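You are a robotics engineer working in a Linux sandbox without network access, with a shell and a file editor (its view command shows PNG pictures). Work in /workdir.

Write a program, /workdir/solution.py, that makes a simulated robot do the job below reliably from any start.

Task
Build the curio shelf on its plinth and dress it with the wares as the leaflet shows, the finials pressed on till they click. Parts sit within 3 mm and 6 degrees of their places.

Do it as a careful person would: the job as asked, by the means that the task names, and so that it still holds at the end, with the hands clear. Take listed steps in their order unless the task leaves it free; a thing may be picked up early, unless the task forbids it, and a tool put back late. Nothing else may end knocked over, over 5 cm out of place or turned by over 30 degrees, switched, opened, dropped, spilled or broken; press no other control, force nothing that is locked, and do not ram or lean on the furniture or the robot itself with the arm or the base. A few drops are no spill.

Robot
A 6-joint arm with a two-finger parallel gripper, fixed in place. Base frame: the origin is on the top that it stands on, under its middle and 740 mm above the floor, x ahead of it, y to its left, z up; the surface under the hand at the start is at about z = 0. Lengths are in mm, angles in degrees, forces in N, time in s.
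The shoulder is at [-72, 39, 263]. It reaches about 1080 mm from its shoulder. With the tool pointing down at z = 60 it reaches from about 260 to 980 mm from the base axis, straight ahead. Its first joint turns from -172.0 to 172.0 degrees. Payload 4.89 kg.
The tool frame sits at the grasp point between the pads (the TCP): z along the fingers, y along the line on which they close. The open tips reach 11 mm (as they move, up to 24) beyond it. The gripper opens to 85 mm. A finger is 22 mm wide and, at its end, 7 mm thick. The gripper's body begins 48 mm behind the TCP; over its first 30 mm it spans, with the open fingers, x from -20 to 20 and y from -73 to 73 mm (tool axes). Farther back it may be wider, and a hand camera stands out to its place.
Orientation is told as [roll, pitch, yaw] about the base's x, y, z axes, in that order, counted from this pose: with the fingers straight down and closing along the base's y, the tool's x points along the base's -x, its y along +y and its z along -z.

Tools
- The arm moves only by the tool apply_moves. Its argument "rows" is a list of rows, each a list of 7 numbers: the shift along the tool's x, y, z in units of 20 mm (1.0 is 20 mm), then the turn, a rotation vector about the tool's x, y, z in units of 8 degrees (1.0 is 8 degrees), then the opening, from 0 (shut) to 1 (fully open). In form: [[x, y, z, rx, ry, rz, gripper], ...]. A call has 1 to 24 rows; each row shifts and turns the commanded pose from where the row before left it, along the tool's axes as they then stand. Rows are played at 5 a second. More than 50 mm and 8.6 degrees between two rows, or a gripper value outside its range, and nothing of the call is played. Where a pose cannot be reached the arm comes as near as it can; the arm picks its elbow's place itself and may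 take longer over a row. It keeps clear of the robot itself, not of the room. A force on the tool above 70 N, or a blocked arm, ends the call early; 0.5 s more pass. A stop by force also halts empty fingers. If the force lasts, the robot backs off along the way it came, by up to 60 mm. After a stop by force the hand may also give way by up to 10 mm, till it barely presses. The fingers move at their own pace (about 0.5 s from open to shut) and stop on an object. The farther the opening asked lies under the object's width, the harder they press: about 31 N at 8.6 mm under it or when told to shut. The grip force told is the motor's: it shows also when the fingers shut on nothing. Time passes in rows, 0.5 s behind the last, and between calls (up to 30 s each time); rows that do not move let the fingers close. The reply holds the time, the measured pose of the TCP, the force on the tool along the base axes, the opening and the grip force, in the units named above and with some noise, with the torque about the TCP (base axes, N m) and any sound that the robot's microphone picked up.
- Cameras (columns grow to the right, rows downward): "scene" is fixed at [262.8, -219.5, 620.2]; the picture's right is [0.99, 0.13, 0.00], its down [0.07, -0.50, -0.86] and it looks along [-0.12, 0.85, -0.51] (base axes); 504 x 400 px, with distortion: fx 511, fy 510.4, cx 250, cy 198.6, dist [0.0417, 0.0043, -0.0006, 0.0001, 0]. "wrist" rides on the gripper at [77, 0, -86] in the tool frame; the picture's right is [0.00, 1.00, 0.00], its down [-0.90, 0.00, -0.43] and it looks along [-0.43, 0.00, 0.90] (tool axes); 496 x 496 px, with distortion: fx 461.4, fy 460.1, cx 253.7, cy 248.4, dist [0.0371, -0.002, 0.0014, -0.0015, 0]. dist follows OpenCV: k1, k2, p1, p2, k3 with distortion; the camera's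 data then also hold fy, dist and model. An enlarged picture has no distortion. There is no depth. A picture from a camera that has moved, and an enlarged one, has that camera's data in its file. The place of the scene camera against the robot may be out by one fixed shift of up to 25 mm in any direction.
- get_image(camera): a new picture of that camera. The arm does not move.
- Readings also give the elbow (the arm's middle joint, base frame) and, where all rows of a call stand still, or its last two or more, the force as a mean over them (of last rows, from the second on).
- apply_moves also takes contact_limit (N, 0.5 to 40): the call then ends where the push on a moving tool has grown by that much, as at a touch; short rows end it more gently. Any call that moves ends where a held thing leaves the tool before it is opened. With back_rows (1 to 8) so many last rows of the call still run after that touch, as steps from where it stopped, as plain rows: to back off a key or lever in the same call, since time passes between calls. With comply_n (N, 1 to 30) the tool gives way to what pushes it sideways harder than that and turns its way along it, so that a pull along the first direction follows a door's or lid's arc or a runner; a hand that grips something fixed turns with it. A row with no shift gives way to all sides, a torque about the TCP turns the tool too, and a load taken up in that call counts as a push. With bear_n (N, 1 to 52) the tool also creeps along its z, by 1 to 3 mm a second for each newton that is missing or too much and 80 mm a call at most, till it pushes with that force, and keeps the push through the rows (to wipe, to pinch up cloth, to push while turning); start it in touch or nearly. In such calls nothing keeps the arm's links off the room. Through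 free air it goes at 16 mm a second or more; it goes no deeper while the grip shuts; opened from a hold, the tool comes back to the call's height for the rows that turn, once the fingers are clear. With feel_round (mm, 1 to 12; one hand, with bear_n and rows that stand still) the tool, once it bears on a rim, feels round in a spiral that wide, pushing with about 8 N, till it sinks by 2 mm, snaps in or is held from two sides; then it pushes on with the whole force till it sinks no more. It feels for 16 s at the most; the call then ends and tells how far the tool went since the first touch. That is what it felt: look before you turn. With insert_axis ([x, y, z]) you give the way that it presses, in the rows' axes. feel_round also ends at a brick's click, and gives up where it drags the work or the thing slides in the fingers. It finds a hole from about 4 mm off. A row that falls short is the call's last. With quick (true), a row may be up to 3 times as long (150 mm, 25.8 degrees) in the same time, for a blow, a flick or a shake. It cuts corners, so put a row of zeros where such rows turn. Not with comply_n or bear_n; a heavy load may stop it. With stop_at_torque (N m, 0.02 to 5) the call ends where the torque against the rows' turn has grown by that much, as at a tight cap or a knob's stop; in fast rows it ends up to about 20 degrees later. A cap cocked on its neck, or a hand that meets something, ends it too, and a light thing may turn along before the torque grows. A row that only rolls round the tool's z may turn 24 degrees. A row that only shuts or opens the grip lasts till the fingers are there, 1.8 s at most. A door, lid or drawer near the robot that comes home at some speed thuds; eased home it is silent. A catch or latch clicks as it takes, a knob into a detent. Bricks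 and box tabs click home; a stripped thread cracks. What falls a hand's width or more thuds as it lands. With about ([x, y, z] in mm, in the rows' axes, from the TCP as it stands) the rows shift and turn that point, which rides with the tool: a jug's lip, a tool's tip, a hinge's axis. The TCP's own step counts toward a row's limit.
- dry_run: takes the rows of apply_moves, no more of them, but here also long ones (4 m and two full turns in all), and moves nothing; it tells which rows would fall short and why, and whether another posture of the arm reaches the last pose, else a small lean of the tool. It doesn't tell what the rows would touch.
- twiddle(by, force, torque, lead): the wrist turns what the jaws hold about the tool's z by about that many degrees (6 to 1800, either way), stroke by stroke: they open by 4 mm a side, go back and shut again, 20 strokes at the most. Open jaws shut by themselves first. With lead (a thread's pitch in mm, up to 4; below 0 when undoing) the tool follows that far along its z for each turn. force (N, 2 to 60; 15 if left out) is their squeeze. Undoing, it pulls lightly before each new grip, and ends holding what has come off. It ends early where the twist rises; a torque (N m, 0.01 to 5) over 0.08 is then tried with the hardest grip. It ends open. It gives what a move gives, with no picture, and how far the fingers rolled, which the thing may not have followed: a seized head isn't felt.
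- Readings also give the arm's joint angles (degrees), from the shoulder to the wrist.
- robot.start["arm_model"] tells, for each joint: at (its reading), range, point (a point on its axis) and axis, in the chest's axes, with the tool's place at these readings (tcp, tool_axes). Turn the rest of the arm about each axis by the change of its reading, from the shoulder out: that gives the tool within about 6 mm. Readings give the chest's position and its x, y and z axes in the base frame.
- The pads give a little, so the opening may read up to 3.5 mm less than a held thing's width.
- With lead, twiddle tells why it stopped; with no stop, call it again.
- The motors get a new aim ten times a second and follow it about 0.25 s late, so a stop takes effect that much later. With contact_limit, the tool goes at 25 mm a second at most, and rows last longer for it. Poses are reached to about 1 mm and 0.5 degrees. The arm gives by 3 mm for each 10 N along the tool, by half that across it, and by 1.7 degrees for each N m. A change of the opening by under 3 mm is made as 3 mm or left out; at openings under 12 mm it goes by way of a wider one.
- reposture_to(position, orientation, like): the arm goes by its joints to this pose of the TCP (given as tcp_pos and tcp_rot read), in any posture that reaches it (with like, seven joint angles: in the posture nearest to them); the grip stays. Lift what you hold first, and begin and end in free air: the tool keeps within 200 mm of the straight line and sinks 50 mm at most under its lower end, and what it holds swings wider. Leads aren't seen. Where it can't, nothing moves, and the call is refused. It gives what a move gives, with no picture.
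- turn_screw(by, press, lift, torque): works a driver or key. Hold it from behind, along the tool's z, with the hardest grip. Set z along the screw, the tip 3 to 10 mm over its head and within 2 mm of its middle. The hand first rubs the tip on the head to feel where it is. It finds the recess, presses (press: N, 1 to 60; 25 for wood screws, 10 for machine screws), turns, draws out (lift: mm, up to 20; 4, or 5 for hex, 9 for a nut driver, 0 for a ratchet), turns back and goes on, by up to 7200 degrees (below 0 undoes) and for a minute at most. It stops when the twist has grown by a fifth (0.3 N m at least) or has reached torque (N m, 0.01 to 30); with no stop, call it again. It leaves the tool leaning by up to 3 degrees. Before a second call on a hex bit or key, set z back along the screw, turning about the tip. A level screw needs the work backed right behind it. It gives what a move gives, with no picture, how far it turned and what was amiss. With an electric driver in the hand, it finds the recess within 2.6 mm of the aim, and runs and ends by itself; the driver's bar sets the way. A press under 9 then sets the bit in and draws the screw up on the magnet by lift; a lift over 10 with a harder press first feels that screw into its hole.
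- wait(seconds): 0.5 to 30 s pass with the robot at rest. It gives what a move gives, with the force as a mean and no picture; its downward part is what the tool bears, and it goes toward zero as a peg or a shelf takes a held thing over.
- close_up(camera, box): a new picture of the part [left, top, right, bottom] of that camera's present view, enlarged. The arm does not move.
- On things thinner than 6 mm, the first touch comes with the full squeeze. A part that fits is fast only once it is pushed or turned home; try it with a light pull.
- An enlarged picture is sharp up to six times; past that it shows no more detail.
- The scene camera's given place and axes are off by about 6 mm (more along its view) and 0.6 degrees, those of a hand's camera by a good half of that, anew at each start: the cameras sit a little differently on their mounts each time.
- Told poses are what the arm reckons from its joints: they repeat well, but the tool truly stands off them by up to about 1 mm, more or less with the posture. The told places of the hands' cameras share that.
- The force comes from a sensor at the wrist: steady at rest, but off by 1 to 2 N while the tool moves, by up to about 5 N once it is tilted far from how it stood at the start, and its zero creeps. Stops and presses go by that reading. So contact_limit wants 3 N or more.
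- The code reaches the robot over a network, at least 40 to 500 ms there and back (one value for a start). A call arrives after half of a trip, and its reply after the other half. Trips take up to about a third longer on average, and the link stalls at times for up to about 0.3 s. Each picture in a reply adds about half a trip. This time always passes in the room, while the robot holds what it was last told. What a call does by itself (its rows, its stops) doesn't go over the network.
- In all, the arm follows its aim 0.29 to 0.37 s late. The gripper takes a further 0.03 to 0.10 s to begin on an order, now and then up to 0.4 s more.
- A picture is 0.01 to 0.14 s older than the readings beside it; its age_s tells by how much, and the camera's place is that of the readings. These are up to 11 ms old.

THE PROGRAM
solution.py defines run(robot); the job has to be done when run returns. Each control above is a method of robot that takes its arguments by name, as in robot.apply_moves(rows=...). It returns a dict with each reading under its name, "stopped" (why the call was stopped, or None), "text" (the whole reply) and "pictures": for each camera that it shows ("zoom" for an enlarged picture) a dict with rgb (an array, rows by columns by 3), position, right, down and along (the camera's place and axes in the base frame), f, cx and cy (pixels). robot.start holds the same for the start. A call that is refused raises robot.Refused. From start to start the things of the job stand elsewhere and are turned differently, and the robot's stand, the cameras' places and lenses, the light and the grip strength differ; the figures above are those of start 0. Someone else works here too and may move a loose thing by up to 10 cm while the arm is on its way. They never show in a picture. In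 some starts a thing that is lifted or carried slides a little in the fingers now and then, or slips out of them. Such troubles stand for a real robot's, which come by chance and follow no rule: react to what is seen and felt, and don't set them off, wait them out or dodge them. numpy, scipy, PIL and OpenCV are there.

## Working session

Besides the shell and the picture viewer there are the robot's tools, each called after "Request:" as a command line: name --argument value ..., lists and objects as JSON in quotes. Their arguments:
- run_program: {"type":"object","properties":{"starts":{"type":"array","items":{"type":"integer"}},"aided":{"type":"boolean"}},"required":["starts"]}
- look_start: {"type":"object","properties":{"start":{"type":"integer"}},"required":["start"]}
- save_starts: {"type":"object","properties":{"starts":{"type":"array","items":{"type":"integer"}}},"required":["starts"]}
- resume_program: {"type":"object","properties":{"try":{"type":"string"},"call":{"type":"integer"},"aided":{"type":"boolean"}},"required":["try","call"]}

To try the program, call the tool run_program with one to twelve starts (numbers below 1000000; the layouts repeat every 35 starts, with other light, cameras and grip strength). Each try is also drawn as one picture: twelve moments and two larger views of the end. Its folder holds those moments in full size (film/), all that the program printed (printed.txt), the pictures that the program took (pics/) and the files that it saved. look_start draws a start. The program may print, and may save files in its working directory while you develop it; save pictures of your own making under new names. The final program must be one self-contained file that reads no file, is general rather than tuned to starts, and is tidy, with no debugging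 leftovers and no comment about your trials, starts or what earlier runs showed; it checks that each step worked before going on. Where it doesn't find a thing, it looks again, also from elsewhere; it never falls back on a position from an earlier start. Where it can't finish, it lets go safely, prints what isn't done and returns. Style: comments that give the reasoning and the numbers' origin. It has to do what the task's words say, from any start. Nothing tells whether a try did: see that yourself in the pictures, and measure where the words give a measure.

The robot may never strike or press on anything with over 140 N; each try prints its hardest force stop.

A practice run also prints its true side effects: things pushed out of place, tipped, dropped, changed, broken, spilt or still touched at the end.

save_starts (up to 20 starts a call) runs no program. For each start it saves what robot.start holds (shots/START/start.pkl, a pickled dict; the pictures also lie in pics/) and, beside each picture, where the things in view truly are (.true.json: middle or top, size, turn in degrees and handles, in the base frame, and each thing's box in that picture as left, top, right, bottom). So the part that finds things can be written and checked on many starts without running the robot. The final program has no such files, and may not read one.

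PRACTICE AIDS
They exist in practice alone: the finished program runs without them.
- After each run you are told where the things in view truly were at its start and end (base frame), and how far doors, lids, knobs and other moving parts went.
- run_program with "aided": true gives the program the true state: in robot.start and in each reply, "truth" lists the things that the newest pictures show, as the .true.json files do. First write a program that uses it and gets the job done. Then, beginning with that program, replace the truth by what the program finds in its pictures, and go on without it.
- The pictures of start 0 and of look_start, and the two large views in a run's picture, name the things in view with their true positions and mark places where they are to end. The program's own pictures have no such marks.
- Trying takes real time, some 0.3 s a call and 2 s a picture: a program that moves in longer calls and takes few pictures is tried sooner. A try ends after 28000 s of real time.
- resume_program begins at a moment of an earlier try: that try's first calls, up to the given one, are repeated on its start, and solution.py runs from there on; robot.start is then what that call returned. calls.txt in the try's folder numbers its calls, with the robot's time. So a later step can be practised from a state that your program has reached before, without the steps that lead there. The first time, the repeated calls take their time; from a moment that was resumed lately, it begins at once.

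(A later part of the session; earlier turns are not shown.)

Request:
run_program --starts '[160,161,162,163,164,165,166,167,168,169,170,171]' --aided true

```text
start 160: the program ran to its end; ended at 1417 s after 872 calls; force stops 0; side effects: none; picture: runs/062_start160/film.png
truly, at the start (base frame, mm): shelf plinth middle [256.0, 624.0, 11.0], turned 36.0 degrees; medium upright middle [-27.0, 510.0, 48.0], turned 46.0 degrees; medium upright middle [17.0, 556.0, 48.0], turned 46.0 degrees; tallest upright middle [-72.0, 464.0, 73.0], turned 46.0 degrees; short upright middle [39.0, 579.0, 38.0], turned 46.0 degrees; tall upright middle [-49.0, 487.0, 63.0], turned 46.0 degrees; short upright middle [-5.0, 533.0, 38.0], turned 46.0 degrees; long shelf board middle [322.0, 845.0, 5.0], turned 45.0 degrees; short shelf board middle [247.0, 884.0, 5.0], turned 45.0 degrees; top shelf board middle [153.0, 687.0, 9.0], turned 41.0 degrees; show cup middle [283.0, 481.0, 14.0], turned 171.0 degrees; show cup middle [-101.0, 555.0, 14.0], turned 78.0 degrees; show cup middle [225.0, 409.0, 14.0], turned -43.0 degrees; bud vase middle [79.0, 473.0, 40.0], turned -180.0 degrees; show teapot middle [436.0, 837.0, 25.0], turned -138.0 degrees; show teapot lid middle [372.0, 587.0, 14.0], turned 67.0 degrees
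truly, at the end (base frame, mm): shelf plinth middle [256.0, 624.0, 11.0], turned 36.0 degrees; medium upright middle [159.0, 553.0, 52.0], turned -144.0 degrees; medium upright middle [256.0, 624.0, 52.0], turned 36.0 degrees; tallest upright middle [353.0, 694.0, 77.0], turned 36.0 degrees; short upright middle [298.0, 654.0, 162.0], turned 36.0 degrees; tall upright middle [182.0, 569.0, 137.0], turned 36.0 degrees; short upright middle [275.0, 637.0, 112.0], turned -144.0 degrees; long shelf board middle [217.0, 595.0, 87.0], turned 36.0 degrees; short shelf board middle [315.0, 666.0, 137.0], turned 36.0 degrees; top shelf board middle [240.0, 611.0, 191.0], turned 36.0 degrees; show cup middle [206.0, 589.0, 33.0], turned -177.0 degrees; show cup middle [221.0, 597.0, 103.0], turned 174.0 degrees; show cup middle [327.0, 676.0, 153.0], turned -56.0 degrees; bud vase middle [306.0, 660.0, 59.0], turned 175.0 degrees; show teapot middle [234.0, 608.0, 214.0], turned 36.0 degrees; show teapot lid middle [241.0, 612.0, 243.0], turned 35.0 degrees
Trying again: the red cup doesn't seem to sit well.
Trying again: the lower short upright slipped out of the fingers.
Trying again: the blue cup isn't where it was.
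The shelf is built and dressed.
calls 873 real 1129 cpu 172

start 161: the program ran to its end; ended at 1260 s after 788 calls; force stops 0; side effects: none; picture: runs/062_start161/film.png
truly, at the start (base frame, mm): shelf plinth middle [393.0, -250.0, 11.0], turned -6.0 degrees; medium upright middle [449.0, 123.0, 48.0], turned -41.0 degrees; medium upright middle [498.0, 81.0, 48.0], turned -41.0 degrees; tallest upright middle [401.0, 164.0, 73.0], turned -41.0 degrees; short upright middle [522.0, 60.0, 38.0], turned -41.0 degrees; tall upright middle [425.0, 143.0, 63.0], turned -41.0 degrees; short upright middle [474.0, 102.0, 38.0], turned -41.0 degrees; long shelf board middle [751.0, -280.0, 5.0], turned -42.0 degrees; short shelf board middle [912.0, -250.0, 5.0], turned 123.0 degrees; top shelf board middle [645.0, -56.0, 9.0], turned -48.0 degrees; show cup middle [308.0, -27.0, 14.0], turned 14.0 degrees; show cup middle [311.0, 110.0, 14.0], turned -114.0 degrees; show cup middle [609.0, -225.0, 14.0], turned 143.0 degrees; bud vase middle [476.0, -86.0, 40.0], turned -72.0 degrees; show teapot middle [671.0, -361.0, 25.0], turned -109.0 degrees; show teapot lid middle [771.0, -477.0, 14.0], turned -15.0 degrees
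truly, at the end (base frame, mm): shelf plinth middle [393.0, -250.0, 11.0], turned -6.0 degrees; medium upright middle [274.0, -238.0, 52.0], turned 174.0 degrees; medium upright middle [393.0, -250.0, 52.0], turned -6.0 degrees; tallest upright middle [513.0, -262.0, 77.0], turned -6.0 degrees; short upright middle [445.0, -255.0, 162.0], turned -6.0 degrees; tall upright middle [302.0, -241.0, 137.0], turned -6.0 degrees; short upright middle [417.0, -252.0, 112.0], turned -6.0 degrees; long shelf board middle [346.0, -245.0, 87.0], turned -6.0 degrees; short shelf board middle [466.0, -257.0, 137.0], turned -6.0 degrees; top shelf board middle [373.0, -248.0, 191.0], turned -6.0 degrees; show cup middle [334.0, -245.0, 33.0], turned -12.0 degrees; show cup middle [351.0, -247.0, 103.0], turned -139.0 degrees; show cup middle [481.0, -259.0, 153.0], turned -5.0 degrees; bud vase middle [456.0, -257.0, 59.0], turned -76.0 degrees; show teapot middle [367.0, -247.0, 214.0], turned -6.0 degrees; show teapot lid middle [375.0, -248.0, 243.0], turned -31.0 degrees
Trying again: the right finial slipped out of the fingers.
The shelf is built and dressed.
calls 789 real 1096 cpu 163

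start 162: the program ran to its end; ended at 1305 s after 841 calls; force stops 0; side effects: none; picture: runs/062_start162/film.png
truly, at the start (base frame, mm): shelf plinth middle [249.0, -610.0, 11.0], turned -92.0 degrees; medium upright middle [386.0, -338.0, 48.0], turned -93.0 degrees; medium upright middle [384.0, -402.0, 48.0], turned -93.0 degrees; tallest upright middle [389.0, -274.0, 73.0], turned -93.0 degrees; short upright middle [382.0, -434.0, 38.0], turned -93.0 degrees; tall upright middle [388.0, -306.0, 63.0], turned -93.0 degrees; short upright middle [385.0, -370.0, 38.0], turned -93.0 degrees; long shelf board middle [327.0, -864.0, 5.0], turned -86.0 degrees; short shelf board middle [450.0, -800.0, 5.0], turned -90.0 degrees; top shelf board middle [399.0, -601.0, 9.0], turned 105.0 degrees; show cup middle [252.0, -328.0, 14.0], turned -90.0 degrees; show cup middle [56.0, -417.0, 14.0], turned 146.0 degrees; show cup middle [492.0, -288.0, 14.0], turned 62.0 degrees; bud vase middle [207.0, -417.0, 40.0], turned 82.0 degrees; show teapot middle [211.0, -896.0, 25.0], turned -127.0 degrees; show teapot lid middle [150.0, -570.0, 14.0], turned -155.0 degrees
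truly, at the end (base frame, mm): shelf plinth middle [249.0, -610.0, 11.0], turned -92.0 degrees; medium upright middle [252.0, -490.0, 52.0], turned 88.0 degrees; medium upright middle [249.0, -610.0, 52.0], turned -92.0 degrees; tallest upright middle [245.0, -729.0, 77.0], turned -91.0 degrees; short upright middle [247.0, -661.0, 162.0], turned -92.0 degrees; tall upright middle [251.0, -518.0, 137.0], turned -91.0 degrees; short upright middle [248.0, -633.0, 112.0], turned -92.0 degrees; long shelf board middle [250.0, -562.0, 87.0], turned -92.0 degrees; short shelf board middle [247.0, -682.0, 137.0], turned -92.0 degrees; top shelf board middle [249.0, -589.0, 191.0], turned 89.0 degrees; show cup middle [251.0, -550.0, 33.0], turned -83.0 degrees; show cup middle [250.0, -566.0, 103.0], turned 133.0 degrees; show cup middle [247.0, -697.0, 153.0], turned -17.0 degrees; bud vase middle [247.0, -672.0, 59.0], turned 74.0 degrees; show teapot middle [250.0, -583.0, 214.0], turned -92.0 degrees; show teapot lid middle [249.0, -589.0, 243.0], turned 157.0 degrees
The shelf is built and dressed.
calls 842 real 1134 cpu 193

start 163: the program ran to its end; ended at 1241 s after 763 calls; force stops 0; side effects: none; picture: runs/062_start163/film.png
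truly, at the start (base frame, mm): shelf plinth middle [515.0, -296.0, 11.0], turned -158.0 degrees; medium upright middle [475.0, 37.0, 48.0], turned -55.0 degrees; medium upright middle [511.0, -16.0, 48.0], turned -55.0 degrees; tallest upright middle [438.0, 90.0, 73.0], turned -55.0 degrees; short upright middle [529.0, -42.0, 38.0], turned -55.0 degrees; tall upright middle [456.0, 63.0, 63.0], turned -55.0 degrees; short upright middle [493.0, 11.0, 38.0], turned -55.0 degrees; long shelf board middle [771.0, -349.0, 5.0], turned -153.0 degrees; short shelf board middle [884.0, -247.0, 5.0], turned -45.0 degrees; top shelf board middle [705.0, -121.0, 9.0], turned -57.0 degrees; show cup middle [350.0, -143.0, 14.0], turned -70.0 degrees; show cup middle [596.0, 185.0, 14.0], turned 141.0 degrees; bud vase middle [442.0, -94.0, 40.0], turned 152.0 degrees; show teapot middle [629.0, -503.0, 25.0], turned 124.0 degrees; show teapot lid middle [575.0, -426.0, 14.0], turned -5.0 degrees; brass finial middle [795.0, -521.0, 8.0], turned 141.0 degrees
truly, at the end (base frame, mm): shelf plinth middle [515.0, -296.0, 11.0], turned -158.0 degrees; medium upright middle [626.0, -251.0, 52.0], turned -158.0 degrees; medium upright middle [515.0, -297.0, 52.0], turned 22.0 degrees; tallest upright middle [404.0, -342.0, 77.0], turned 22.0 degrees; short upright middle [467.0, -316.0, 162.0], turned 22.0 degrees; tall upright middle [601.0, -262.0, 137.0], turned 22.0 degrees; short upright middle [493.0, -306.0, 112.0], turned 23.0 degrees; long shelf board middle [560.0, -279.0, 87.0], turned -158.0 degrees; short shelf board middle [448.0, -324.0, 137.0], turned -158.0 degrees; top shelf board middle [534.0, -289.0, 191.0], turned 22.0 degrees; show cup middle [571.0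, -274.0, 33.0], turned -73.0 degrees; show cup middle [556.0, -281.0, 103.0], turned -6.0 degrees; show cup middle [435.0, -330.0, 153.0], turned 149.0 degrees; bud vase middle [458.0, -320.0, 59.0], turned 53.0 degrees; show teapot middle [540.0, -287.0, 214.0], turned -159.0 degrees; show teapot lid middle [534.0, -291.0, 243.0], turned -3.0 degrees
The shelf is built and dressed.
calls 764 real 1069 cpu 153

start 164: the program ran to its end; ended at 1229 s after 618 calls; force stops 0; side effects: none; picture: runs/062_start164/film.png
truly, at the start (base frame, mm): shelf plinth middle [269.0, -489.0, 11.0], turned -83.0 degrees; medium upright middle [389.0, -195.0, 48.0], turned -87.0 degrees; medium upright middle [392.0, -259.0, 48.0], turned -87.0 degrees; tallest upright middle [386.0, -131.0, 73.0], turned -87.0 degrees; short upright middle [394.0, -291.0, 38.0], turned -87.0 degrees; tall upright middle [388.0, -163.0, 63.0], turned -87.0 degrees; short upright middle [391.0, -227.0, 38.0], turned -87.0 degrees; long shelf board middle [233.0, -811.0, 5.0], turned 141.0 degrees; short shelf board middle [466.0, -813.0, 5.0], turned -102.0 degrees; top shelf board middle [394.0, -523.0, 9.0], turned -97.0 degrees; show cup middle [294.0, -251.0, 14.0], turned 96.0 degrees; show cup middle [133.0, -232.0, 14.0], turned 81.0 degrees; show cup middle [124.0, -356.0, 14.0], turned 176.0 degrees; bud vase middle [476.0, -184.0, 40.0], turned -180.0 degrees; show teapot middle [68.0, -616.0, 25.0], turned 165.0 degrees; show teapot lid middle [109.0, -467.0, 14.0], turned -42.0 degrees
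truly, at the end (base frame, mm): shelf plinth middle [270.0, -489.0, 11.0], turned -83.0 degrees; medium upright middle [254.0, -369.0, 52.0], turned 97.0 degrees; medium upright middle [270.0, -489.0, 52.0], turned -83.0 degrees; tallest upright middle [285.0, -608.0, 77.0], turned -83.0 degrees; short upright middle [394.0, -291.0, 38.0], turned -87.0 degrees; tall upright middle [388.0, -163.0, 63.0], turned -87.0 degrees; short upright middle [391.0, -227.0, 38.0], turned -87.0 degrees; long shelf board middle [222.0, -525.0, 25.0], turned 158.0 degrees; short shelf board middle [466.0, -813.0, 5.0], turned -102.0 degrees; top shelf board middle [525.0, -73.0, 9.0], turned -30.0 degrees; show cup middle [261.0, -429.0, 33.0], turned 128.0 degrees; show cup middle [133.0, -232.0, 14.0], turned 81.0 degrees; show cup middle [124.0, -356.0, 14.0], turned 176.0 degrees; bud vase middle [381.0, -424.0, 40.0], turned 21.0 degrees; show teapot middle [68.0, -616.0, 25.0], turned 165.0 degrees; show teapot lid middle [109.0, -467.0, 14.0], turned -42.0 degrees
Trying again: the long board slipped out of the fingers.
Trying again: the vase has slid too far in the fingers.
Trying again: the vase has slid too far in the fingers.
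Trying again: the vase has slid too far in the fingers.
Trying again: the vase slipped out of the fingers.
Trying again: the vase has slid too far in the fingers.
Trying again: the vase has slid too far in the fingers.
Stopping: the vase couldn't be put in its place.
Not in place: vase, long board, tall upright, white cup, lower short upright, short board, upper short upright, blue cup, top board, left finial, right finial, teapot, lid.
calls 619 real 1248 cpu 305

start 165: the program ran to its end; ended at 1214 s after 771 calls; force stops 0; side effects: none; picture: runs/062_start165/film.png
truly, at the start (base frame, mm): shelf plinth middle [546.0, -152.0, 11.0], turned -43.0 degrees; medium upright middle [374.0, 107.0, 48.0], turned -30.0 degrees; medium upright middle [429.0, 75.0, 48.0], turned -30.0 degrees; tallest upright middle [318.0, 139.0, 73.0], turned -30.0 degrees; short upright middle [457.0, 59.0, 38.0], turned -30.0 degrees; tall upright middle [346.0, 123.0, 63.0], turned -30.0 degrees; short upright middle [402.0, 91.0, 38.0], turned -30.0 degrees; long shelf board middle [784.0, -306.0, 5.0], turned -68.0 degrees; short shelf board middle [948.0, -187.0, 5.0], turned -121.0 degrees; top shelf board middle [637.0, -23.0, 9.0], turned -43.0 degrees; show cup middle [417.0, -238.0, 14.0], turned -168.0 degrees; show cup middle [287.0, -126.0, 14.0], turned -127.0 degrees; show cup middle [544.0, 281.0, 14.0], turned -151.0 degrees; bud vase middle [234.0, -45.0, 40.0], turned -56.0 degrees; show teapot lid middle [715.0, -189.0, 14.0], turned -25.0 degrees; curio shelf leaflet middle [752.0, 73.0, 135.0], turned -45.0 degrees
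truly, at the end (base frame, mm): shelf plinth middle [546.0, -152.0, 11.0], turned -43.0 degrees; medium upright middle [459.0, -71.0, 52.0], turned 137.0 degrees; medium upright middle [547.0, -153.0, 52.0], turned -43.0 degrees; tallest upright middle [634.0, -234.0, 77.0], turned -43.0 degrees; short upright middle [585.0, -187.0, 162.0], turned -43.0 degrees; tall upright middle [480.0, -90.0, 137.0], turned -43.0 degrees; short upright middle [564.0, -168.0, 112.0], turned -43.0 degrees; long shelf board middle [512.0, -120.0, 87.0], turned -43.0 degrees; short shelf board middle [600.0, -202.0, 137.0], turned -43.0 degrees; top shelf board middle [532.0, -138.0, 191.0], turned -43.0 degrees; show cup middle [503.0, -111.0, 33.0], turned -151.0 degrees; show cup middle [515.0, -122.0, 103.0], turned -92.0 degrees; show cup middle [612.0, -212.0, 153.0], turned 160.0 degrees; bud vase middle [592.0, -195.0, 59.0], turned 94.0 degrees; show teapot middle [527.0, -134.0, 214.0], turned -44.0 degrees; show teapot lid middle [532.0, -139.0, 243.0], turned -34.0 degrees
Trying again: the left medium upright doesn't seem to sit well.
Trying again: the blue cup isn't where it was.
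The shelf is built and dressed.
calls 772 real 1079 cpu 170

start 166: the program ran to its end; ended at 1191 s after 719 calls; force stops 0; side effects: none; picture: runs/062_start166/film.png
truly, at the start (base frame, mm): shelf plinth middle [603.0, -237.0, 11.0], turned -44.0 degrees; medium upright middle [460.0, 54.0, 48.0], turned -38.0 degrees; medium upright middle [510.0, 14.0, 48.0], turned -38.0 degrees; tallest upright middle [410.0, 93.0, 73.0], turned -38.0 degrees; short upright middle [535.0, -6.0, 38.0], turned -38.0 degrees; tall upright middle [435.0, 74.0, 63.0], turned -38.0 degrees; short upright middle [485.0, 34.0, 38.0], turned -38.0 degrees; long shelf board middle [875.0, -319.0, 5.0], turned -43.0 degrees; short shelf board middle [801.0, -554.0, 5.0], turned -57.0 degrees; top shelf board middle [704.0, -143.0, 9.0], turned -35.0 degrees; show cup middle [369.0, -268.0, 14.0], turned -160.0 degrees; show cup middle [447.0, -324.0, 14.0], turned 112.0 degrees; show cup middle [639.0, 168.0, 14.0], turned 43.0 degrees; bud vase middle [383.0, -151.0, 40.0], turned 30.0 degrees; show teapot middle [621.0, -601.0, 25.0], turned 179.0 degrees; show teapot lid middle [812.0, -439.0, 14.0], turned -147.0 degrees
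truly, at the end (base frame, mm): shelf plinth middle [603.0, -237.0, 11.0], turned -44.0 degrees; medium upright middle [518.0, -153.0, 52.0], turned 136.0 degrees; medium upright middle [604.0, -237.0, 52.0], turned -44.0 degrees; tallest upright middle [689.0, -321.0, 77.0], turned -44.0 degrees; short upright middle [641.0, -273.0, 162.0], turned -45.0 degrees; tall upright middle [538.0, -172.0, 137.0], turned -44.0 degrees; short upright middle [621.0, -253.0, 112.0], turned -45.0 degrees; long shelf board middle [570.0, -203.0, 87.0], turned -44.0 degrees; short shelf board middle [656.0, -288.0, 137.0], turned -45.0 degrees; top shelf board middle [590.0, -222.0, 191.0], turned -45.0 degrees; show cup middle [573.0, -206.0, 103.0], turned -71.0 degrees; show cup middle [666.0, -299.0, 153.0], turned 15.0 degrees; bud vase middle [648.0, -280.0, 59.0], turned 47.0 degrees; show teapot middle [585.0, -218.0, 214.0], turned -45.0 degrees; show teapot lid middle [590.0, -223.0, 243.0], turned -138.0 degrees; brass finial middle [654.0, -286.0, 204.0], turned 158.0 degrees
The shelf is built and dressed.
calls 720 real 976 cpu 124

start 167: the program ran to its end; ended at 1304 s after 772 calls; force stops 0; side effects: none; picture: runs/062_start167/film.png
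truly, at the start (base frame, mm): shelf plinth middle [262.0, -525.0, 11.0], turned -99.0 degrees; medium upright middle [385.0, -234.0, 48.0], turned -90.0 degrees; medium upright middle [385.0, -298.0, 48.0], turned -90.0 degrees; tallest upright middle [385.0, -170.0, 73.0], turned -90.0 degrees; short upright middle [385.0, -330.0, 38.0], turned -90.0 degrees; tall upright middle [385.0, -202.0, 63.0], turned -90.0 degrees; short upright middle [385.0, -266.0, 38.0], turned -90.0 degrees; long shelf board middle [268.0, -797.0, 5.0], turned -117.0 degrees; short shelf board middle [397.0, -766.0, 5.0], turned -75.0 degrees; top shelf board middle [420.0, -492.0, 9.0], turned 81.0 degrees; show cup middle [468.0, -95.0, 14.0], turned 79.0 degrees; show cup middle [88.0, -237.0, 14.0], turned 24.0 degrees; show cup middle [262.0, -281.0, 14.0], turned -155.0 degrees; bud vase middle [176.0, -310.0, 40.0], turned -88.0 degrees; show teapot lid middle [70.0, -665.0, 14.0], turned 131.0 degrees; brass finial middle [166.0, -728.0, 8.0], turned -130.0 degrees
truly, at the end (base frame, mm): shelf plinth middle [262.0, -525.0, 11.0], turned -99.0 degrees; medium upright middle [281.0, -407.0, 52.0], turned 81.0 degrees; short upright middle [253.0, -577.0, 162.0], turned -99.0 degrees; tall upright middle [276.0, -435.0, 137.0], turned -99.0 degrees; long shelf board middle [269.0, -478.0, 87.0], turned -99.0 degrees; short shelf board middle [249.0, -597.0, 137.0], turned -99.0 degrees; top shelf board middle [265.0, -506.0, 191.0], turned 81.0 degrees; show cup middle [271.0, -467.0, 33.0], turned 25.0 degrees; show cup middle [268.0, -482.0, 103.0], turned 26.0 degrees; show teapot middle [265.0, -499.0, 214.0], turned -100.0 degrees; show teapot lid middle [264.0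, -505.0, 243.0], turned 140.0 degrees; brass finial middle [250.0, -594.0, 204.0], turned -161.0 degrees; brass finial middle [279.0, -417.0, 204.0], turned -120.0 degrees; curio shelf leaflet middle [584.0, -480.0, 135.0], turned -90.0 degrees
Trying again: there is no clear way for the arm.
Trying again: there is no clear way for the arm.
The shelf is built and dressed.
calls 773 real 1013 cpu 134

start 168: the program ran to its end; ended at 1272 s after 774 calls; force stops 0; side effects: none; picture: runs/062_start168/film.png
truly, at the start (base frame, mm): shelf plinth middle [245.0, 592.0, 11.0], turned 42.0 degrees; medium upright middle [-63.0, 506.0, 48.0], turned 38.0 degrees; medium upright middle [-13.0, 545.0, 48.0], turned 38.0 degrees; tallest upright middle [-114.0, 467.0, 73.0], turned 38.0 degrees; short upright middle [13.0, 565.0, 38.0], turned 38.0 degrees; tall upright middle [-89.0, 487.0, 63.0], turned 38.0 degrees; short upright middle [-38.0, 526.0, 38.0], turned 38.0 degrees; long shelf board middle [392.0, 830.0, 5.0], turned 21.0 degrees; short shelf board middle [279.0, 976.0, 5.0], turned 135.0 degrees; top shelf board middle [121.0, 698.0, 9.0], turned 45.0 degrees; show cup middle [228.0, 303.0, 14.0], turned 55.0 degrees; show cup middle [296.0, 373.0, 14.0], turned 148.0 degrees; show cup middle [118.0, 385.0, 14.0], turned -137.0 degrees; bud vase middle [92.0, 272.0, 40.0], turned -135.0 degrees; show teapot middle [530.0, 597.0, 25.0], turned 144.0 degrees; show teapot lid middle [363.0, 517.0, 14.0], turned 170.0 degrees
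truly, at the end (base frame, mm): shelf plinth middle [245.0, 592.0, 11.0], turned 41.0 degrees; medium upright middle [155.0, 513.0, 52.0], turned -139.0 degrees; medium upright middle [245.0, 592.0, 52.0], turned 41.0 degrees; tallest upright middle [335.0, 671.0, 77.0], turned 41.0 degrees; short upright middle [284.0, 626.0, 162.0], turned 41.0 degrees; tall upright middle [175.0, 531.0, 137.0], turned 41.0 degrees; short upright middle [263.0, 608.0, 112.0], turned 41.0 degrees; long shelf board middle [209.0, 560.0, 87.0], turned 41.0 degrees; short shelf board middle [300.0, 640.0, 137.0], turned 41.0 degrees; top shelf board middle [230.0, 578.0, 191.0], turned 41.0 degrees; show cup middle [200.0, 552.0, 33.0], turned 96.0 degrees; show cup middle [212.0, 563.0, 103.0], turned -49.0 degrees; show cup middle [311.0, 649.0, 153.0], turned -136.0 degrees; bud vase middle [292.0, 634.0, 59.0], turned -33.0 degrees; show teapot middle [225.0, 574.0, 214.0], turned 40.0 degrees; show teapot lid middle [231.0, 579.0, 243.0], turned -177.0 degrees
Trying again: the short board slipped out of the fingers.
The shelf is built and dressed.
calls 775 real 1058 cpu 143

start 169: the program ran to its end; ended at 1295 s after 764 calls; force stops 0; side effects: none; picture: runs/062_start169/film.png
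truly, at the start (base frame, mm): shelf plinth middle [284.0, -546.0, 11.0], turned -90.0 degrees; medium upright middle [329.0, -231.0, 48.0], turned -88.0 degrees; medium upright middle [331.0, -295.0, 48.0], turned -88.0 degrees; tallest upright middle [327.0, -167.0, 73.0], turned -88.0 degrees; short upright middle [332.0, -327.0, 38.0], turned -88.0 degrees; tall upright middle [328.0, -199.0, 63.0], turned -88.0 degrees; short upright middle [330.0, -263.0, 38.0], turned -88.0 degrees; long shelf board middle [370.0, -775.0, 5.0], turned -90.0 degrees; short shelf board middle [450.0, -750.0, 5.0], turned -90.0 degrees; top shelf board middle [429.0, -492.0, 9.0], turned -98.0 degrees; show cup middle [172.0, -526.0, 14.0], turned 49.0 degrees; show cup middle [67.0, -371.0, 14.0], turned -96.0 degrees; show cup middle [149.0, -361.0, 14.0], turned 36.0 degrees; bud vase middle [419.0, -287.0, 40.0], turned -119.0 degrees; show teapot middle [229.0, -888.0, 25.0], turned -171.0 degrees; show teapot lid middle [424.0, -907.0, 14.0], turned -118.0 degrees
truly, at the end (base frame, mm): shelf plinth middle [284.0, -546.0, 11.0], turned -90.0 degrees; medium upright middle [284.0, -427.0, 52.0], turned 90.0 degrees; medium upright middle [284.0, -547.0, 52.0], turned -90.0 degrees; tallest upright middle [284.0, -666.0, 77.0], turned -90.0 degrees; short upright middle [284.0, -598.0, 162.0], turned -90.0 degrees; tall upright middle [284.0, -455.0, 137.0], turned -90.0 degrees; short upright middle [284.0, -570.0, 112.0], turned -90.0 degrees; long shelf board middle [284.0, -499.0, 87.0], turned -90.0 degrees; short shelf board middle [284.0, -619.0, 137.0], turned -90.0 degrees; top shelf board middle [283.0, -526.0, 191.0], turned -90.0 degrees; show cup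 middle [285.0, -504.0, 103.0], turned -107.0 degrees; show cup middle [285.0, -634.0, 153.0], turned 27.0 degrees; bud vase middle [284.0, -608.0, 59.0], turned -150.0 degrees; show teapot middle [284.0, -519.0, 214.0], turned -91.0 degrees; show teapot lid middle [284.0, -527.0, 243.0], turned -163.0 degrees; brass finial middle [283.0, -436.0, 204.0], turned 155.0 degrees
The shelf is built and dressed.
calls 765 real 1088 cpu 159

start 170: the program ran to its end; ended at 1197 s after 746 calls; force stops 0; side effects: none; picture: runs/062_start170/film.png
truly, at the start (base frame, mm): shelf plinth middle [547.0, -182.0, 11.0], turned -44.0 degrees; medium upright middle [431.0, 140.0, 48.0], turned -30.0 degrees; medium upright middle [486.0, 107.0, 48.0], turned -30.0 degrees; tallest upright middle [375.0, 172.0, 73.0], turned -30.0 degrees; short upright middle [513.0, 91.0, 38.0], turned -30.0 degrees; tall upright middle [403.0, 156.0, 63.0], turned -30.0 degrees; short upright middle [458.0, 123.0, 38.0], turned -30.0 degrees; long shelf board middle [785.0, -266.0, 5.0], turned -46.0 degrees; short shelf board middle [794.0, -165.0, 5.0], turned -47.0 degrees; top shelf board middle [608.0, -47.0, 9.0], turned -45.0 degrees; show cup middle [393.0, -184.0, 14.0], turned 105.0 degrees; show cup middle [330.0, -22.0, 14.0], turned 24.0 degrees; show cup middle [480.0, -277.0, 14.0], turned 12.0 degrees; bud vase middle [305.0, -128.0, 40.0], turned 47.0 degrees; show teapot middle [594.0, -455.0, 25.0], turned 18.0 degrees; show teapot lid middle [551.0, -330.0, 14.0], turned 86.0 degrees
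truly, at the end (base frame, mm): shelf plinth middle [547.0, -182.0, 11.0], turned -44.0 degrees; medium upright middle [461.0, -99.0, 52.0], turned 136.0 degrees; medium upright middle [547.0, -182.0, 52.0], turned -44.0 degrees; tallest upright middle [634.0, -265.0, 77.0], turned -44.0 degrees; short upright middle [585.0, -218.0, 162.0], turned -44.0 degrees; tall upright middle [482.0, -118.0, 137.0], turned -44.0 degrees; short upright middle [564.0, -199.0, 112.0], turned -44.0 degrees; long shelf board middle [513.0, -149.0, 87.0], turned -44.0 degrees; short shelf board middle [600.0, -233.0, 137.0], turned -44.0 degrees; top shelf board middle [533.0, -168.0, 191.0], turned -44.0 degrees; show cup middle [517.0, -152.0, 103.0], turned 39.0 degrees; show cup middle [611.0, -243.0, 153.0], turned -11.0 degrees; bud vase middle [592.0, -226.0, 59.0], turned 164.0 degrees; show teapot middle [529.0, -163.0, 214.0], turned -45.0 degrees; show teapot lid middle [534.0, -168.0, 243.0], turned 53.0 degrees; brass finial middle [468.0, -105.0, 204.0], turned -21.0 degrees
Trying again: the short board slipped out of the fingers.
The shelf is built and dressed.
calls 747 real 999 cpu 133

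start 171: the program ran to its end; ended at 1207 s after 773 calls; force stops 0; side effects: none; picture: runs/062_start171/film.png
truly, at the start (base frame, mm): shelf plinth middle [499.0, -104.0, 11.0], turned 130.0 degrees; medium upright middle [468.0, 115.0, 48.0], turned -43.0 degrees; medium upright middle [515.0, 72.0, 48.0], turned -43.0 degrees; tallest upright middle [421.0, 159.0, 73.0], turned -43.0 degrees; short upright middle [539.0, 50.0, 38.0], turned -43.0 degrees; tall upright middle [444.0, 137.0, 63.0], turned -43.0 degrees; short upright middle [491.0, 94.0, 38.0], turned -43.0 degrees; long shelf board middle [778.0, -264.0, 5.0], turned -49.0 degrees; short shelf board middle [813.0, -177.0, 5.0], turned -45.0 degrees; top shelf board middle [627.0, -80.0, 9.0], turned -47.0 degrees; show cup middle [349.0, -123.0, 14.0], turned 134.0 degrees; show cup middle [515.0, 226.0, 14.0], turned -83.0 degrees; show cup middle [394.0, -211.0, 14.0], turned 149.0 degrees; bud vase middle [227.0, -121.0, 40.0], turned 5.0 degrees; show teapot middle [763.0, -434.0, 25.0], turned -51.0 degrees; show teapot lid middle [525.0, -366.0, 14.0], turned 63.0 degrees
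truly, at the end (base frame, mm): shelf plinth middle [499.0, -104.0, 11.0], turned 130.0 degrees; medium upright middle [578.0, -196.0, 52.0], turned 131.0 degrees; medium upright middle [499.0, -104.0, 52.0], turned -50.0 degrees; tallest upright middle [422.0, -13.0, 77.0], turned -49.0 degrees; short upright middle [466.0, -65.0, 162.0], turned -50.0 degrees; tall upright middle [559.0, -174.0, 137.0], turned -50.0 degrees; short upright middle [484.0, -86.0, 112.0], turned -49.0 degrees; long shelf board middle [531.0, -141.0, 87.0], turned 130.0 degrees; short shelf board middle [453.0, -49.0, 137.0], turned 130.0 degrees; top shelf board middle [513.0, -119.0, 191.0], turned -50.0 degrees; show cup middle [528.0, -138.0, 103.0], turned -134.0 degrees; bud vase middle [459.0, -57.0, 59.0], turned -20.0 degrees; show teapot middle [517.0, -124.0, 214.0], turned 131.0 degrees; show teapot lid middle [513.0, -119.0, 243.0], turned 66.0 degrees; brass finial middle [571.0, -188.0, 204.0], turned 170.0 degrees
Trying again: the long board slipped out of the fingers.
The shelf is built and dressed.
calls 774 real 1033 cpu 154
```

```bash
cd /workdir/dev; python3 ok3.py 062; awk '/== long board/{f=1} f' ../runs/062_start164/trace.txt | grep -v "feel\|anyhow\|check" | cut -c1-190 | head -120
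```

```text
062_start160 worst 1.6 brass finial@-110 MISSING; brass finial@70 MISSING
062_start161 worst 2.4 brass finial@-110 MISSING; brass finial@70 MISSING
062_start162 worst 1.5 brass finial@-110 MISSING; brass finial@70 MISSING
062_start163 worst 2.5 brass finial@70 MISSING
062_start164 worst 1.7 short upright@24 MISSING; short upright@52 MISSING; tall upright@-92 MISSING; long shelf board@-48 MISSING; short shelf board@73 MISSING; top shelf board@-20 MISSING; show cup@-44 MISSING; show cup@88 MISSING; show teapot@-26.5 MI
062_start165 worst 1.6 brass finial@-110 MISSING
062_start166 worst 1.5 brass finial@-110 MISSING; brass finial@70 MISSING
062_start167 worst 1.4 brass finial@-110 MISSING
062_start168 worst 1.3 brass finial@-110 MISSING; brass finial@70 MISSING
062_start169 worst 2.3 brass finial@-110 MISSING; brass finial@70 MISSING
062_start170 worst 1.6 brass finial@-110 MISSING; brass finial@70 MISSING
062_start171 worst 2.0 brass finial@-110 MISSING; brass finial@70 MISSING
[238] == long board put_home [ 233.03 -808.75    0.01] [ 263.91 -439.21   82.15] [  0.  90. 131.] [ 0. 90.  2.]
[241]  refit long board [-0.87  0.4   0.38 -0.02 -0.09  0.01] 0.96 0.964145 756.62
[244]  refit long board [-0.07  0.07  0.03  0.03 -0.07 -0.04] 0.97 0.92715585 503.95
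[244]  at grip [-0.16 -0.03  0.66  0.28  0.25 -0.09]
[245]  gap 58.10 58 [0.1  0.98 0.61]
[247]  held [ 0.11  0.08 -0.25 -0.06  0.08 -0.08] 0.99 0.9250051 454.05
[249] stop stopped in row 18: the held thing left the tool; the commanded pose is now the measured on [ 212.81 -585.82  199.71] [ 0.3  1.2 -1. ] 0.00
[250] DROP long board stopped in row 18: the held thing left the tool; the commanded pose is now the measured one 0.00 [ 213.02 -586.    179.06]
[250] TROUBLE the long board slipped out of the fingers 
[263] near long board [ 213.02 -585.97  184.06] 4
[275] close long board [ 222.12 -521.72   24.54] 4
[275] FOUND long board [ 222.28 -522.13   24.84] [-0.19  0.1  -0.98] 0.98
[287] close tallest upright [ 285.98 -612.22   76.22] 4
[287] FOUND tallest upright [ 285.97 -612.34   77.15] [0.12 0.   0.99] 0.90
[299] close vase [ 342.01 -548.99   21.81] 4
[299] FOUND vase [ 341.67 -549.2    22.12] [0.98 0.08 0.21] 0.86
[302]  refit vase [-0.2  -0.98  0.61  0.06  0.    0.01] 0.77 0.9633307 286.19
[302]  refit long board [ 0.74 -0.04 -0.18 -0.01 -0.   -0.13] 0.94 0.9810328 885.66
[302]  refit top board [-0.21  0.38 -0.28 -0.04  0.09 -0.12] 0.96 0.9558782 974.80
[302]  refit right finial [-0.01 -0.13  0.21  0.4  -0.    0.  ] 0.76 0.998144 111.73
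[302]  refit lid [-1.76  1.58  0.   -0.   -0.   -0.1 ] 0.75 0.99103963 54.64
[302] == top board put_aside [ 393.97 -520.53   -0.35] [524.65 -70.72   0.  ] [ 0. 90. 29.] [-0. 90.  5.]
[305]  refit top board [ 0.31  0.33  0.56 -0.01 -0.05 -0.01] 0.95 0.96240604 674.90
[308]  refit top board [ 0.18  0.35  0.17  0.03 -0.07 -0.01] 0.95 0.9583453 447.79
[308]  at grip [ 0.15 -0.14  0.8   0.13  0.02 -0.  ]
[309]  gap 58.10 58 [-0.16  0.99  0.99]
[311]  held [-0.49 -0.08  0.32  0.03 -0.17  0.01] 0.93 0.93333334 376.75
[315]  held [-0.5  -0.01 -3.77 -0.1   4.02 -0.  ] 0.96 0.9414835 454.63
[316] stop stopped in row 16: the force on the tool changed by as much as was asked; the commanded po [490.11 -50.42  21.71] [-0.1  1.4  1.8] 58.10
[316]  aside [-0.77  0.5  -0.66  0.05 -0.06  0.09] [-0.1  1.4  1.8]
[319]  refit top board [ 0.32  0.1  -0.12 -0.01  0.05 -0.05] 0.95 0.9663925 762.36
[322]  refit vase [ 0.   -0.06 -0.    0.09  0.01  0.02] 0.00 0.0066225166 285.98
[325]  refit long board [ 0.15  0.11  0.03  0.   -0.02 -0.03] 0.94 0.98339313 885.84
[325]  refit right finial [ 0.02 -0.06  0.03  0.12 -0.    0.  ] 0.82 0.9930513 111.72
[325]  refit lid [-0.23  0.11  0.02  0.   -0.    0.  ] 0.79 0.986502 54.65
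[337] near vase [ 340.69 -548.52   23.48] 4
[349] close vase [ 401.25 -553.15   20.59] 4
[349] FOUND vase [ 401.02 -553.44   21.1 ] [-0.98  0.09  0.18] 0.87
[349] == tallest upright put_home [ 285.01 -605.81   22.55] [ 284.96 -605.77   21.85] [ 0. 90.  1.] [-7. 90.  1.]
[353]  refit tallest upright [-0.22  0.04 -0.22  0.03  0.1  -0.11] 0.96 0.9531418 470.32
[356]  refit tallest upright [-0.24 -0.31  0.37 -0.04 -0.16 -0.11] 0.97 0.9042588 501.18
[356]  at grip [ 0.7  -0.44  0.48  0.07 -0.06 -0.15]
[357]  gap 58.10 58 [0.56 0.83 0.7 ]
[359]  held [ 0.41 -0.38 -0.17 -0.2  -0.18 -0.02] 0.96 0.85620934 453.11
[362]  held [-0.02  0.05  0.    0.04  0.02  0.08] 0.94 0.8546663 452.57
[362]  shelf [-0.63  0.25 -0.14 -0.    0.    0.07] 1.00 1.0 239.34
[362]  miss [-0.28  1.38 17.42  0.29  0.02  0.03]
[364]  held [ 0.21  0.02 -0.04  0.02 -0.14  0.01] 0.94 0.89746475 452.77
[364]  shelf [ 0.07 -0.02 -0.07  0.    0.   -0.  ] 1.00 1.0 194.17
[364]  miss [ 0.45  0.59  0.07  0.31 -0.11  0.05]
[377]  down 0.64 [-0.06 -0.4  -0.64 -0.37 -0.07  0.1 ] [ 0.54 -0.2   2.34] 12
[380]  shelf [-0.17  0.04 -0.06  0.    0.    0.01] 1.00 1.0 175.83
[380]  placed [ 0.41 -0.42 -0.42 -0.04  0.11  0.16] 0.96 0.95833254 471.90
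[383]  refit vase [ 0.34  0.6   0.89 -0.55  0.06  0.1 ] 0.80 0.9808669 317.72
[383]  refit long board [-0.21  0.15 -0.11  0.03  0.02  0.07] 0.93 0.99129623 707.83
[383]  refit right finial [-0.05 -0.16  0.42  0.41 -0.   -0.  ] 0.92 1.0 11.75
[383] == vase put_aside [ 387.57 -590.24   16.09] [ 381.51 -421.34    0.  ] [-26. 116.  42.] [44. 91. -1.]
[386]  refit vase [ 1.21 -1.31  1.1   0.49  0.21 -0.08] 0.86 0.953329 276.07
[389]  refit vase [ 0.4  -0.02 -1.05  0.03 -0.13 -0.01] 0.82 0.7809114 298.45
[389]  at grip [ 0.82  0.1  -0.3   0.15 -0.18 -0.19]
[390]  gap 47.60 47 [-2.39  0.55  3.25]
[392]  held [ 0.32 -0.34  0.2   0.04 -0.32 -0.02] 0.83 0.87124187 244.72
[395]  held [-0.03 -0.41  0.15 -0.28 -0.01 -0.01] 0.58 0.9052601 244.76
[396] stop stopped in row 16: the force on the tool changed by as much as was asked; the commanded po [ 382.41 -423.52   51.31] [3.  2.7 0.3] 47.60
[396]  aside [ 0.39  0.26 -0.8  -0.05  0.04 -0.23] [3.  2.7 0.3]
[399]  refit vase [-0.33  0.44  0.16  0.02 -0.04  0.03] 0.74 0.9806463 278.80
[402]  refit vase [ 1.72  0.43 -0.19 -0.02  0.05  0.02] 0.65 0.9443079 289.24
[402]  refit long board [ 0.4  -0.4  -0.15 -0.    0.01 -0.05] 0.94 0.98696285 514.36
[402] == vase put_home [ 380.05 -420.58   -0.02] [ 277.93 -547.46   19.18] [ 0. 90.  2.] [ 0. 90. 31.]
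[405]  refit vase [-0.46 -0.52  0.15  0.03 -0.09  0.06] 0.82 0.9853921 279.13
[408]  refit vase [-0.11 -0.22  0.09 -0.   -0.06 -0.02] 0.69 0.93191487 229.46
[408]  at grip [ 0.31 -1.22  0.06  0.15 -0.14  0.03]
[409]  gap 47.20 47 [-0.19  1.74  2.18]
[411]  held [ 0.35  0.69  0.02 -0.12 -0.29 -0.01] 0.62 0.94278973 181.63
[414]  held [ 0.11  0.08 -0.06  0.06 -0.03  0.  ] 0.81 0.8852995 141.30
[414]  shelf [ 0.6   0.05  0.07  0.    0.   -0.01] 0.97 1.0 349.24
[414]  miss [ 0.74  0.2  16.26  0.13  0.01  0.  ]
[414] TROUBLE the vase has slid too far in the fingers 
[416]  held [-0.02 -0.02  0.03 -0.01  0.03  0.  ] 0.75 0.9066345 156.17
[419]  held [-0.08 -0.02  0.06 -0.06  0.09  0.  ] 0.66 0.9345564 173.24
[420] stop stopped in row 16: the force on the tool changed by as much as was asked; the commanded po [ 381.01 -421.42   51.31] [0.1 1.6 0.5] 46.00
[420]  aside [-0.14 -0.22 -0.17 -0.13  0.14 -0.21] [0.1 1.6 0.5]
[423]  refit vase [-0.13  0.55  0.25  0.01 -0.08  0.03] 0.82 0.98504144 279.13
[426]  refit vase [ 0.79  0.63 -0.11 -0.02  0.02  0.02] 0.66 0.9327269 289.31
[426]  refit long board [-0.63 -0.12  0.08 -0.04  0.05 -0.25] 0.94 0.9880495 513.83
[426] == vase put_home [ 380.16 -421.36    0.14] [ 278.04 -548.05   19.25] [ 0. 90. 43.] [ 0. 90. 31.]
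[429]  refit vase [-0.69 -0.53  0.2   0.04 -0.03  0.02] 0.82 0.97381943 282.83
[432]  refit vase [-0.36 -0.13 -0.13 -0.01 -0.08 -0.03] 0.74 0.8973304 234.82
[432]  at grip [-0.09 -0.65 -1.15 -0.04 -0.25 -0.07]
[433]  gap 45.20 47 [-0.28  1.89  2.17]
[435]  held [ 0.45 -0.07  0.18 -0.02 -0.16 -0.  ] 0.77 0.9082707 173.87
[438]  held [ 0.04  0.01  0.02  0.07 -0.06 -0.  ] 0.80 0.9121583 137.04
[438]  shelf [-0.15 -0.22  0.02  0.   -0.    0.01] 0.97 1.0 350.72
[438]  miss [ 0.55  0.2  16.27  0.2  -0.05 -0.  ]
[438] TROUBLE the vase has slid too far in the fingers 
[440]  held [-0.02  0.02 -0.03  0.   -0.01 -0.01] 0.76 0.9093169 153.36
[443]  held [-0.07 -0.13  0.08 -0.06  0.07  0.  ] 0.63 0.95938355 172.46
[444] stop stopped in row 16: the force on the tool changed by as much as was asked; the commanded po [ 381.01 -422.42   52.21] [0.5 1.6 0.6] 45.20
[444]  aside [-0.57 -0.34 -0.26  0.06  0.11  0.14] [0.5 1.6 0.6]
[447]  refit vase [ 0.1   0.94  0.15 -0.02 -0.06  0.01] 0.84 0.97558653 282.85
[450]  refit vase [ 1.1   0.23 -0.1  -0.01  0.02 -0.03] 0.68 0.9321264 294.69
[450]  refit long board [-0.1   0.14  0.07 -0.01  0.01 -0.03] 0.94 0.986761 530.32
[450] == vase put_home [ 379.89 -421.74    0.05] [ 277.82 -547.92   19.27] [  0.  90. -27.] [ 0. 90. 31.]
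[453]  refit vase [-0.55 -0.14  0.05  0.03 -0.04  0.09] 0.79 0.98388016 279.17
[456]  refit vase [-0.03  0.2  -0.17 -0.   -0.06 -0.01] 0.68 0.92930764 227.39
[456]  at grip [-0.25  0.39  0.17  0.08 -0.4  -0.08]
[457]  gap 46.00 47 [0.   1.18 0.19]
[459]  held [-0.21 -0.58  0.69 -0.02 -0.11 -0.01] 0.75 0.93658835 173.29
[462]  held [0.03 0.   0.05 0.04 0.01 0.  ] 0.81 0.8692402 138.39
[462]  shelf [-0.08  0.12  0.1   0.    0.    0.02] 0.99 1.0 336.03
[462]  miss [-0.1   0.54 16.09 -0.04  0.07  0.  ]
[462] TROUBLE the vase has slid too far in the fingers 
[464]  held [0.03 0.03 0.04 0.06 0.   0.  ] 0.69 0.90594715 154.87
[467]  held [-0.07 -0.03  0.   -0.11  0.06 -0.01] 0.61 0.93929625 168.64
[468] stop stopped in row 16: the force on the tool changed by as much as was asked; the commanded po [ 381.41 -421.32   50.41] [0.4 1.3 0.1] 46.00
[468]  aside [ 0.07  0.16 -0.41 -0.11  0.19  0.2 ] [0.4 1.3 0.1]
[471]  refit vase [ 0.47  0.14  0.12  0.02 -0.08  0.08] 0.81 0.9882311 279.15
[474]  refit vase [ 0.52  0.22 -0.08  0.    0.01 -0.01] 0.68 0.9372432 293.15
[474]  refit long board [-0.11  0.05  0.03  0.01 -0.    0.01] 0.94 0.98687017 508.23
[474] == vase put_home [ 380.71 -420.67    0.04] [ 277.95 -547.83   19.37] [  0.  90. -57.] [ 0. 90. 31.]
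```

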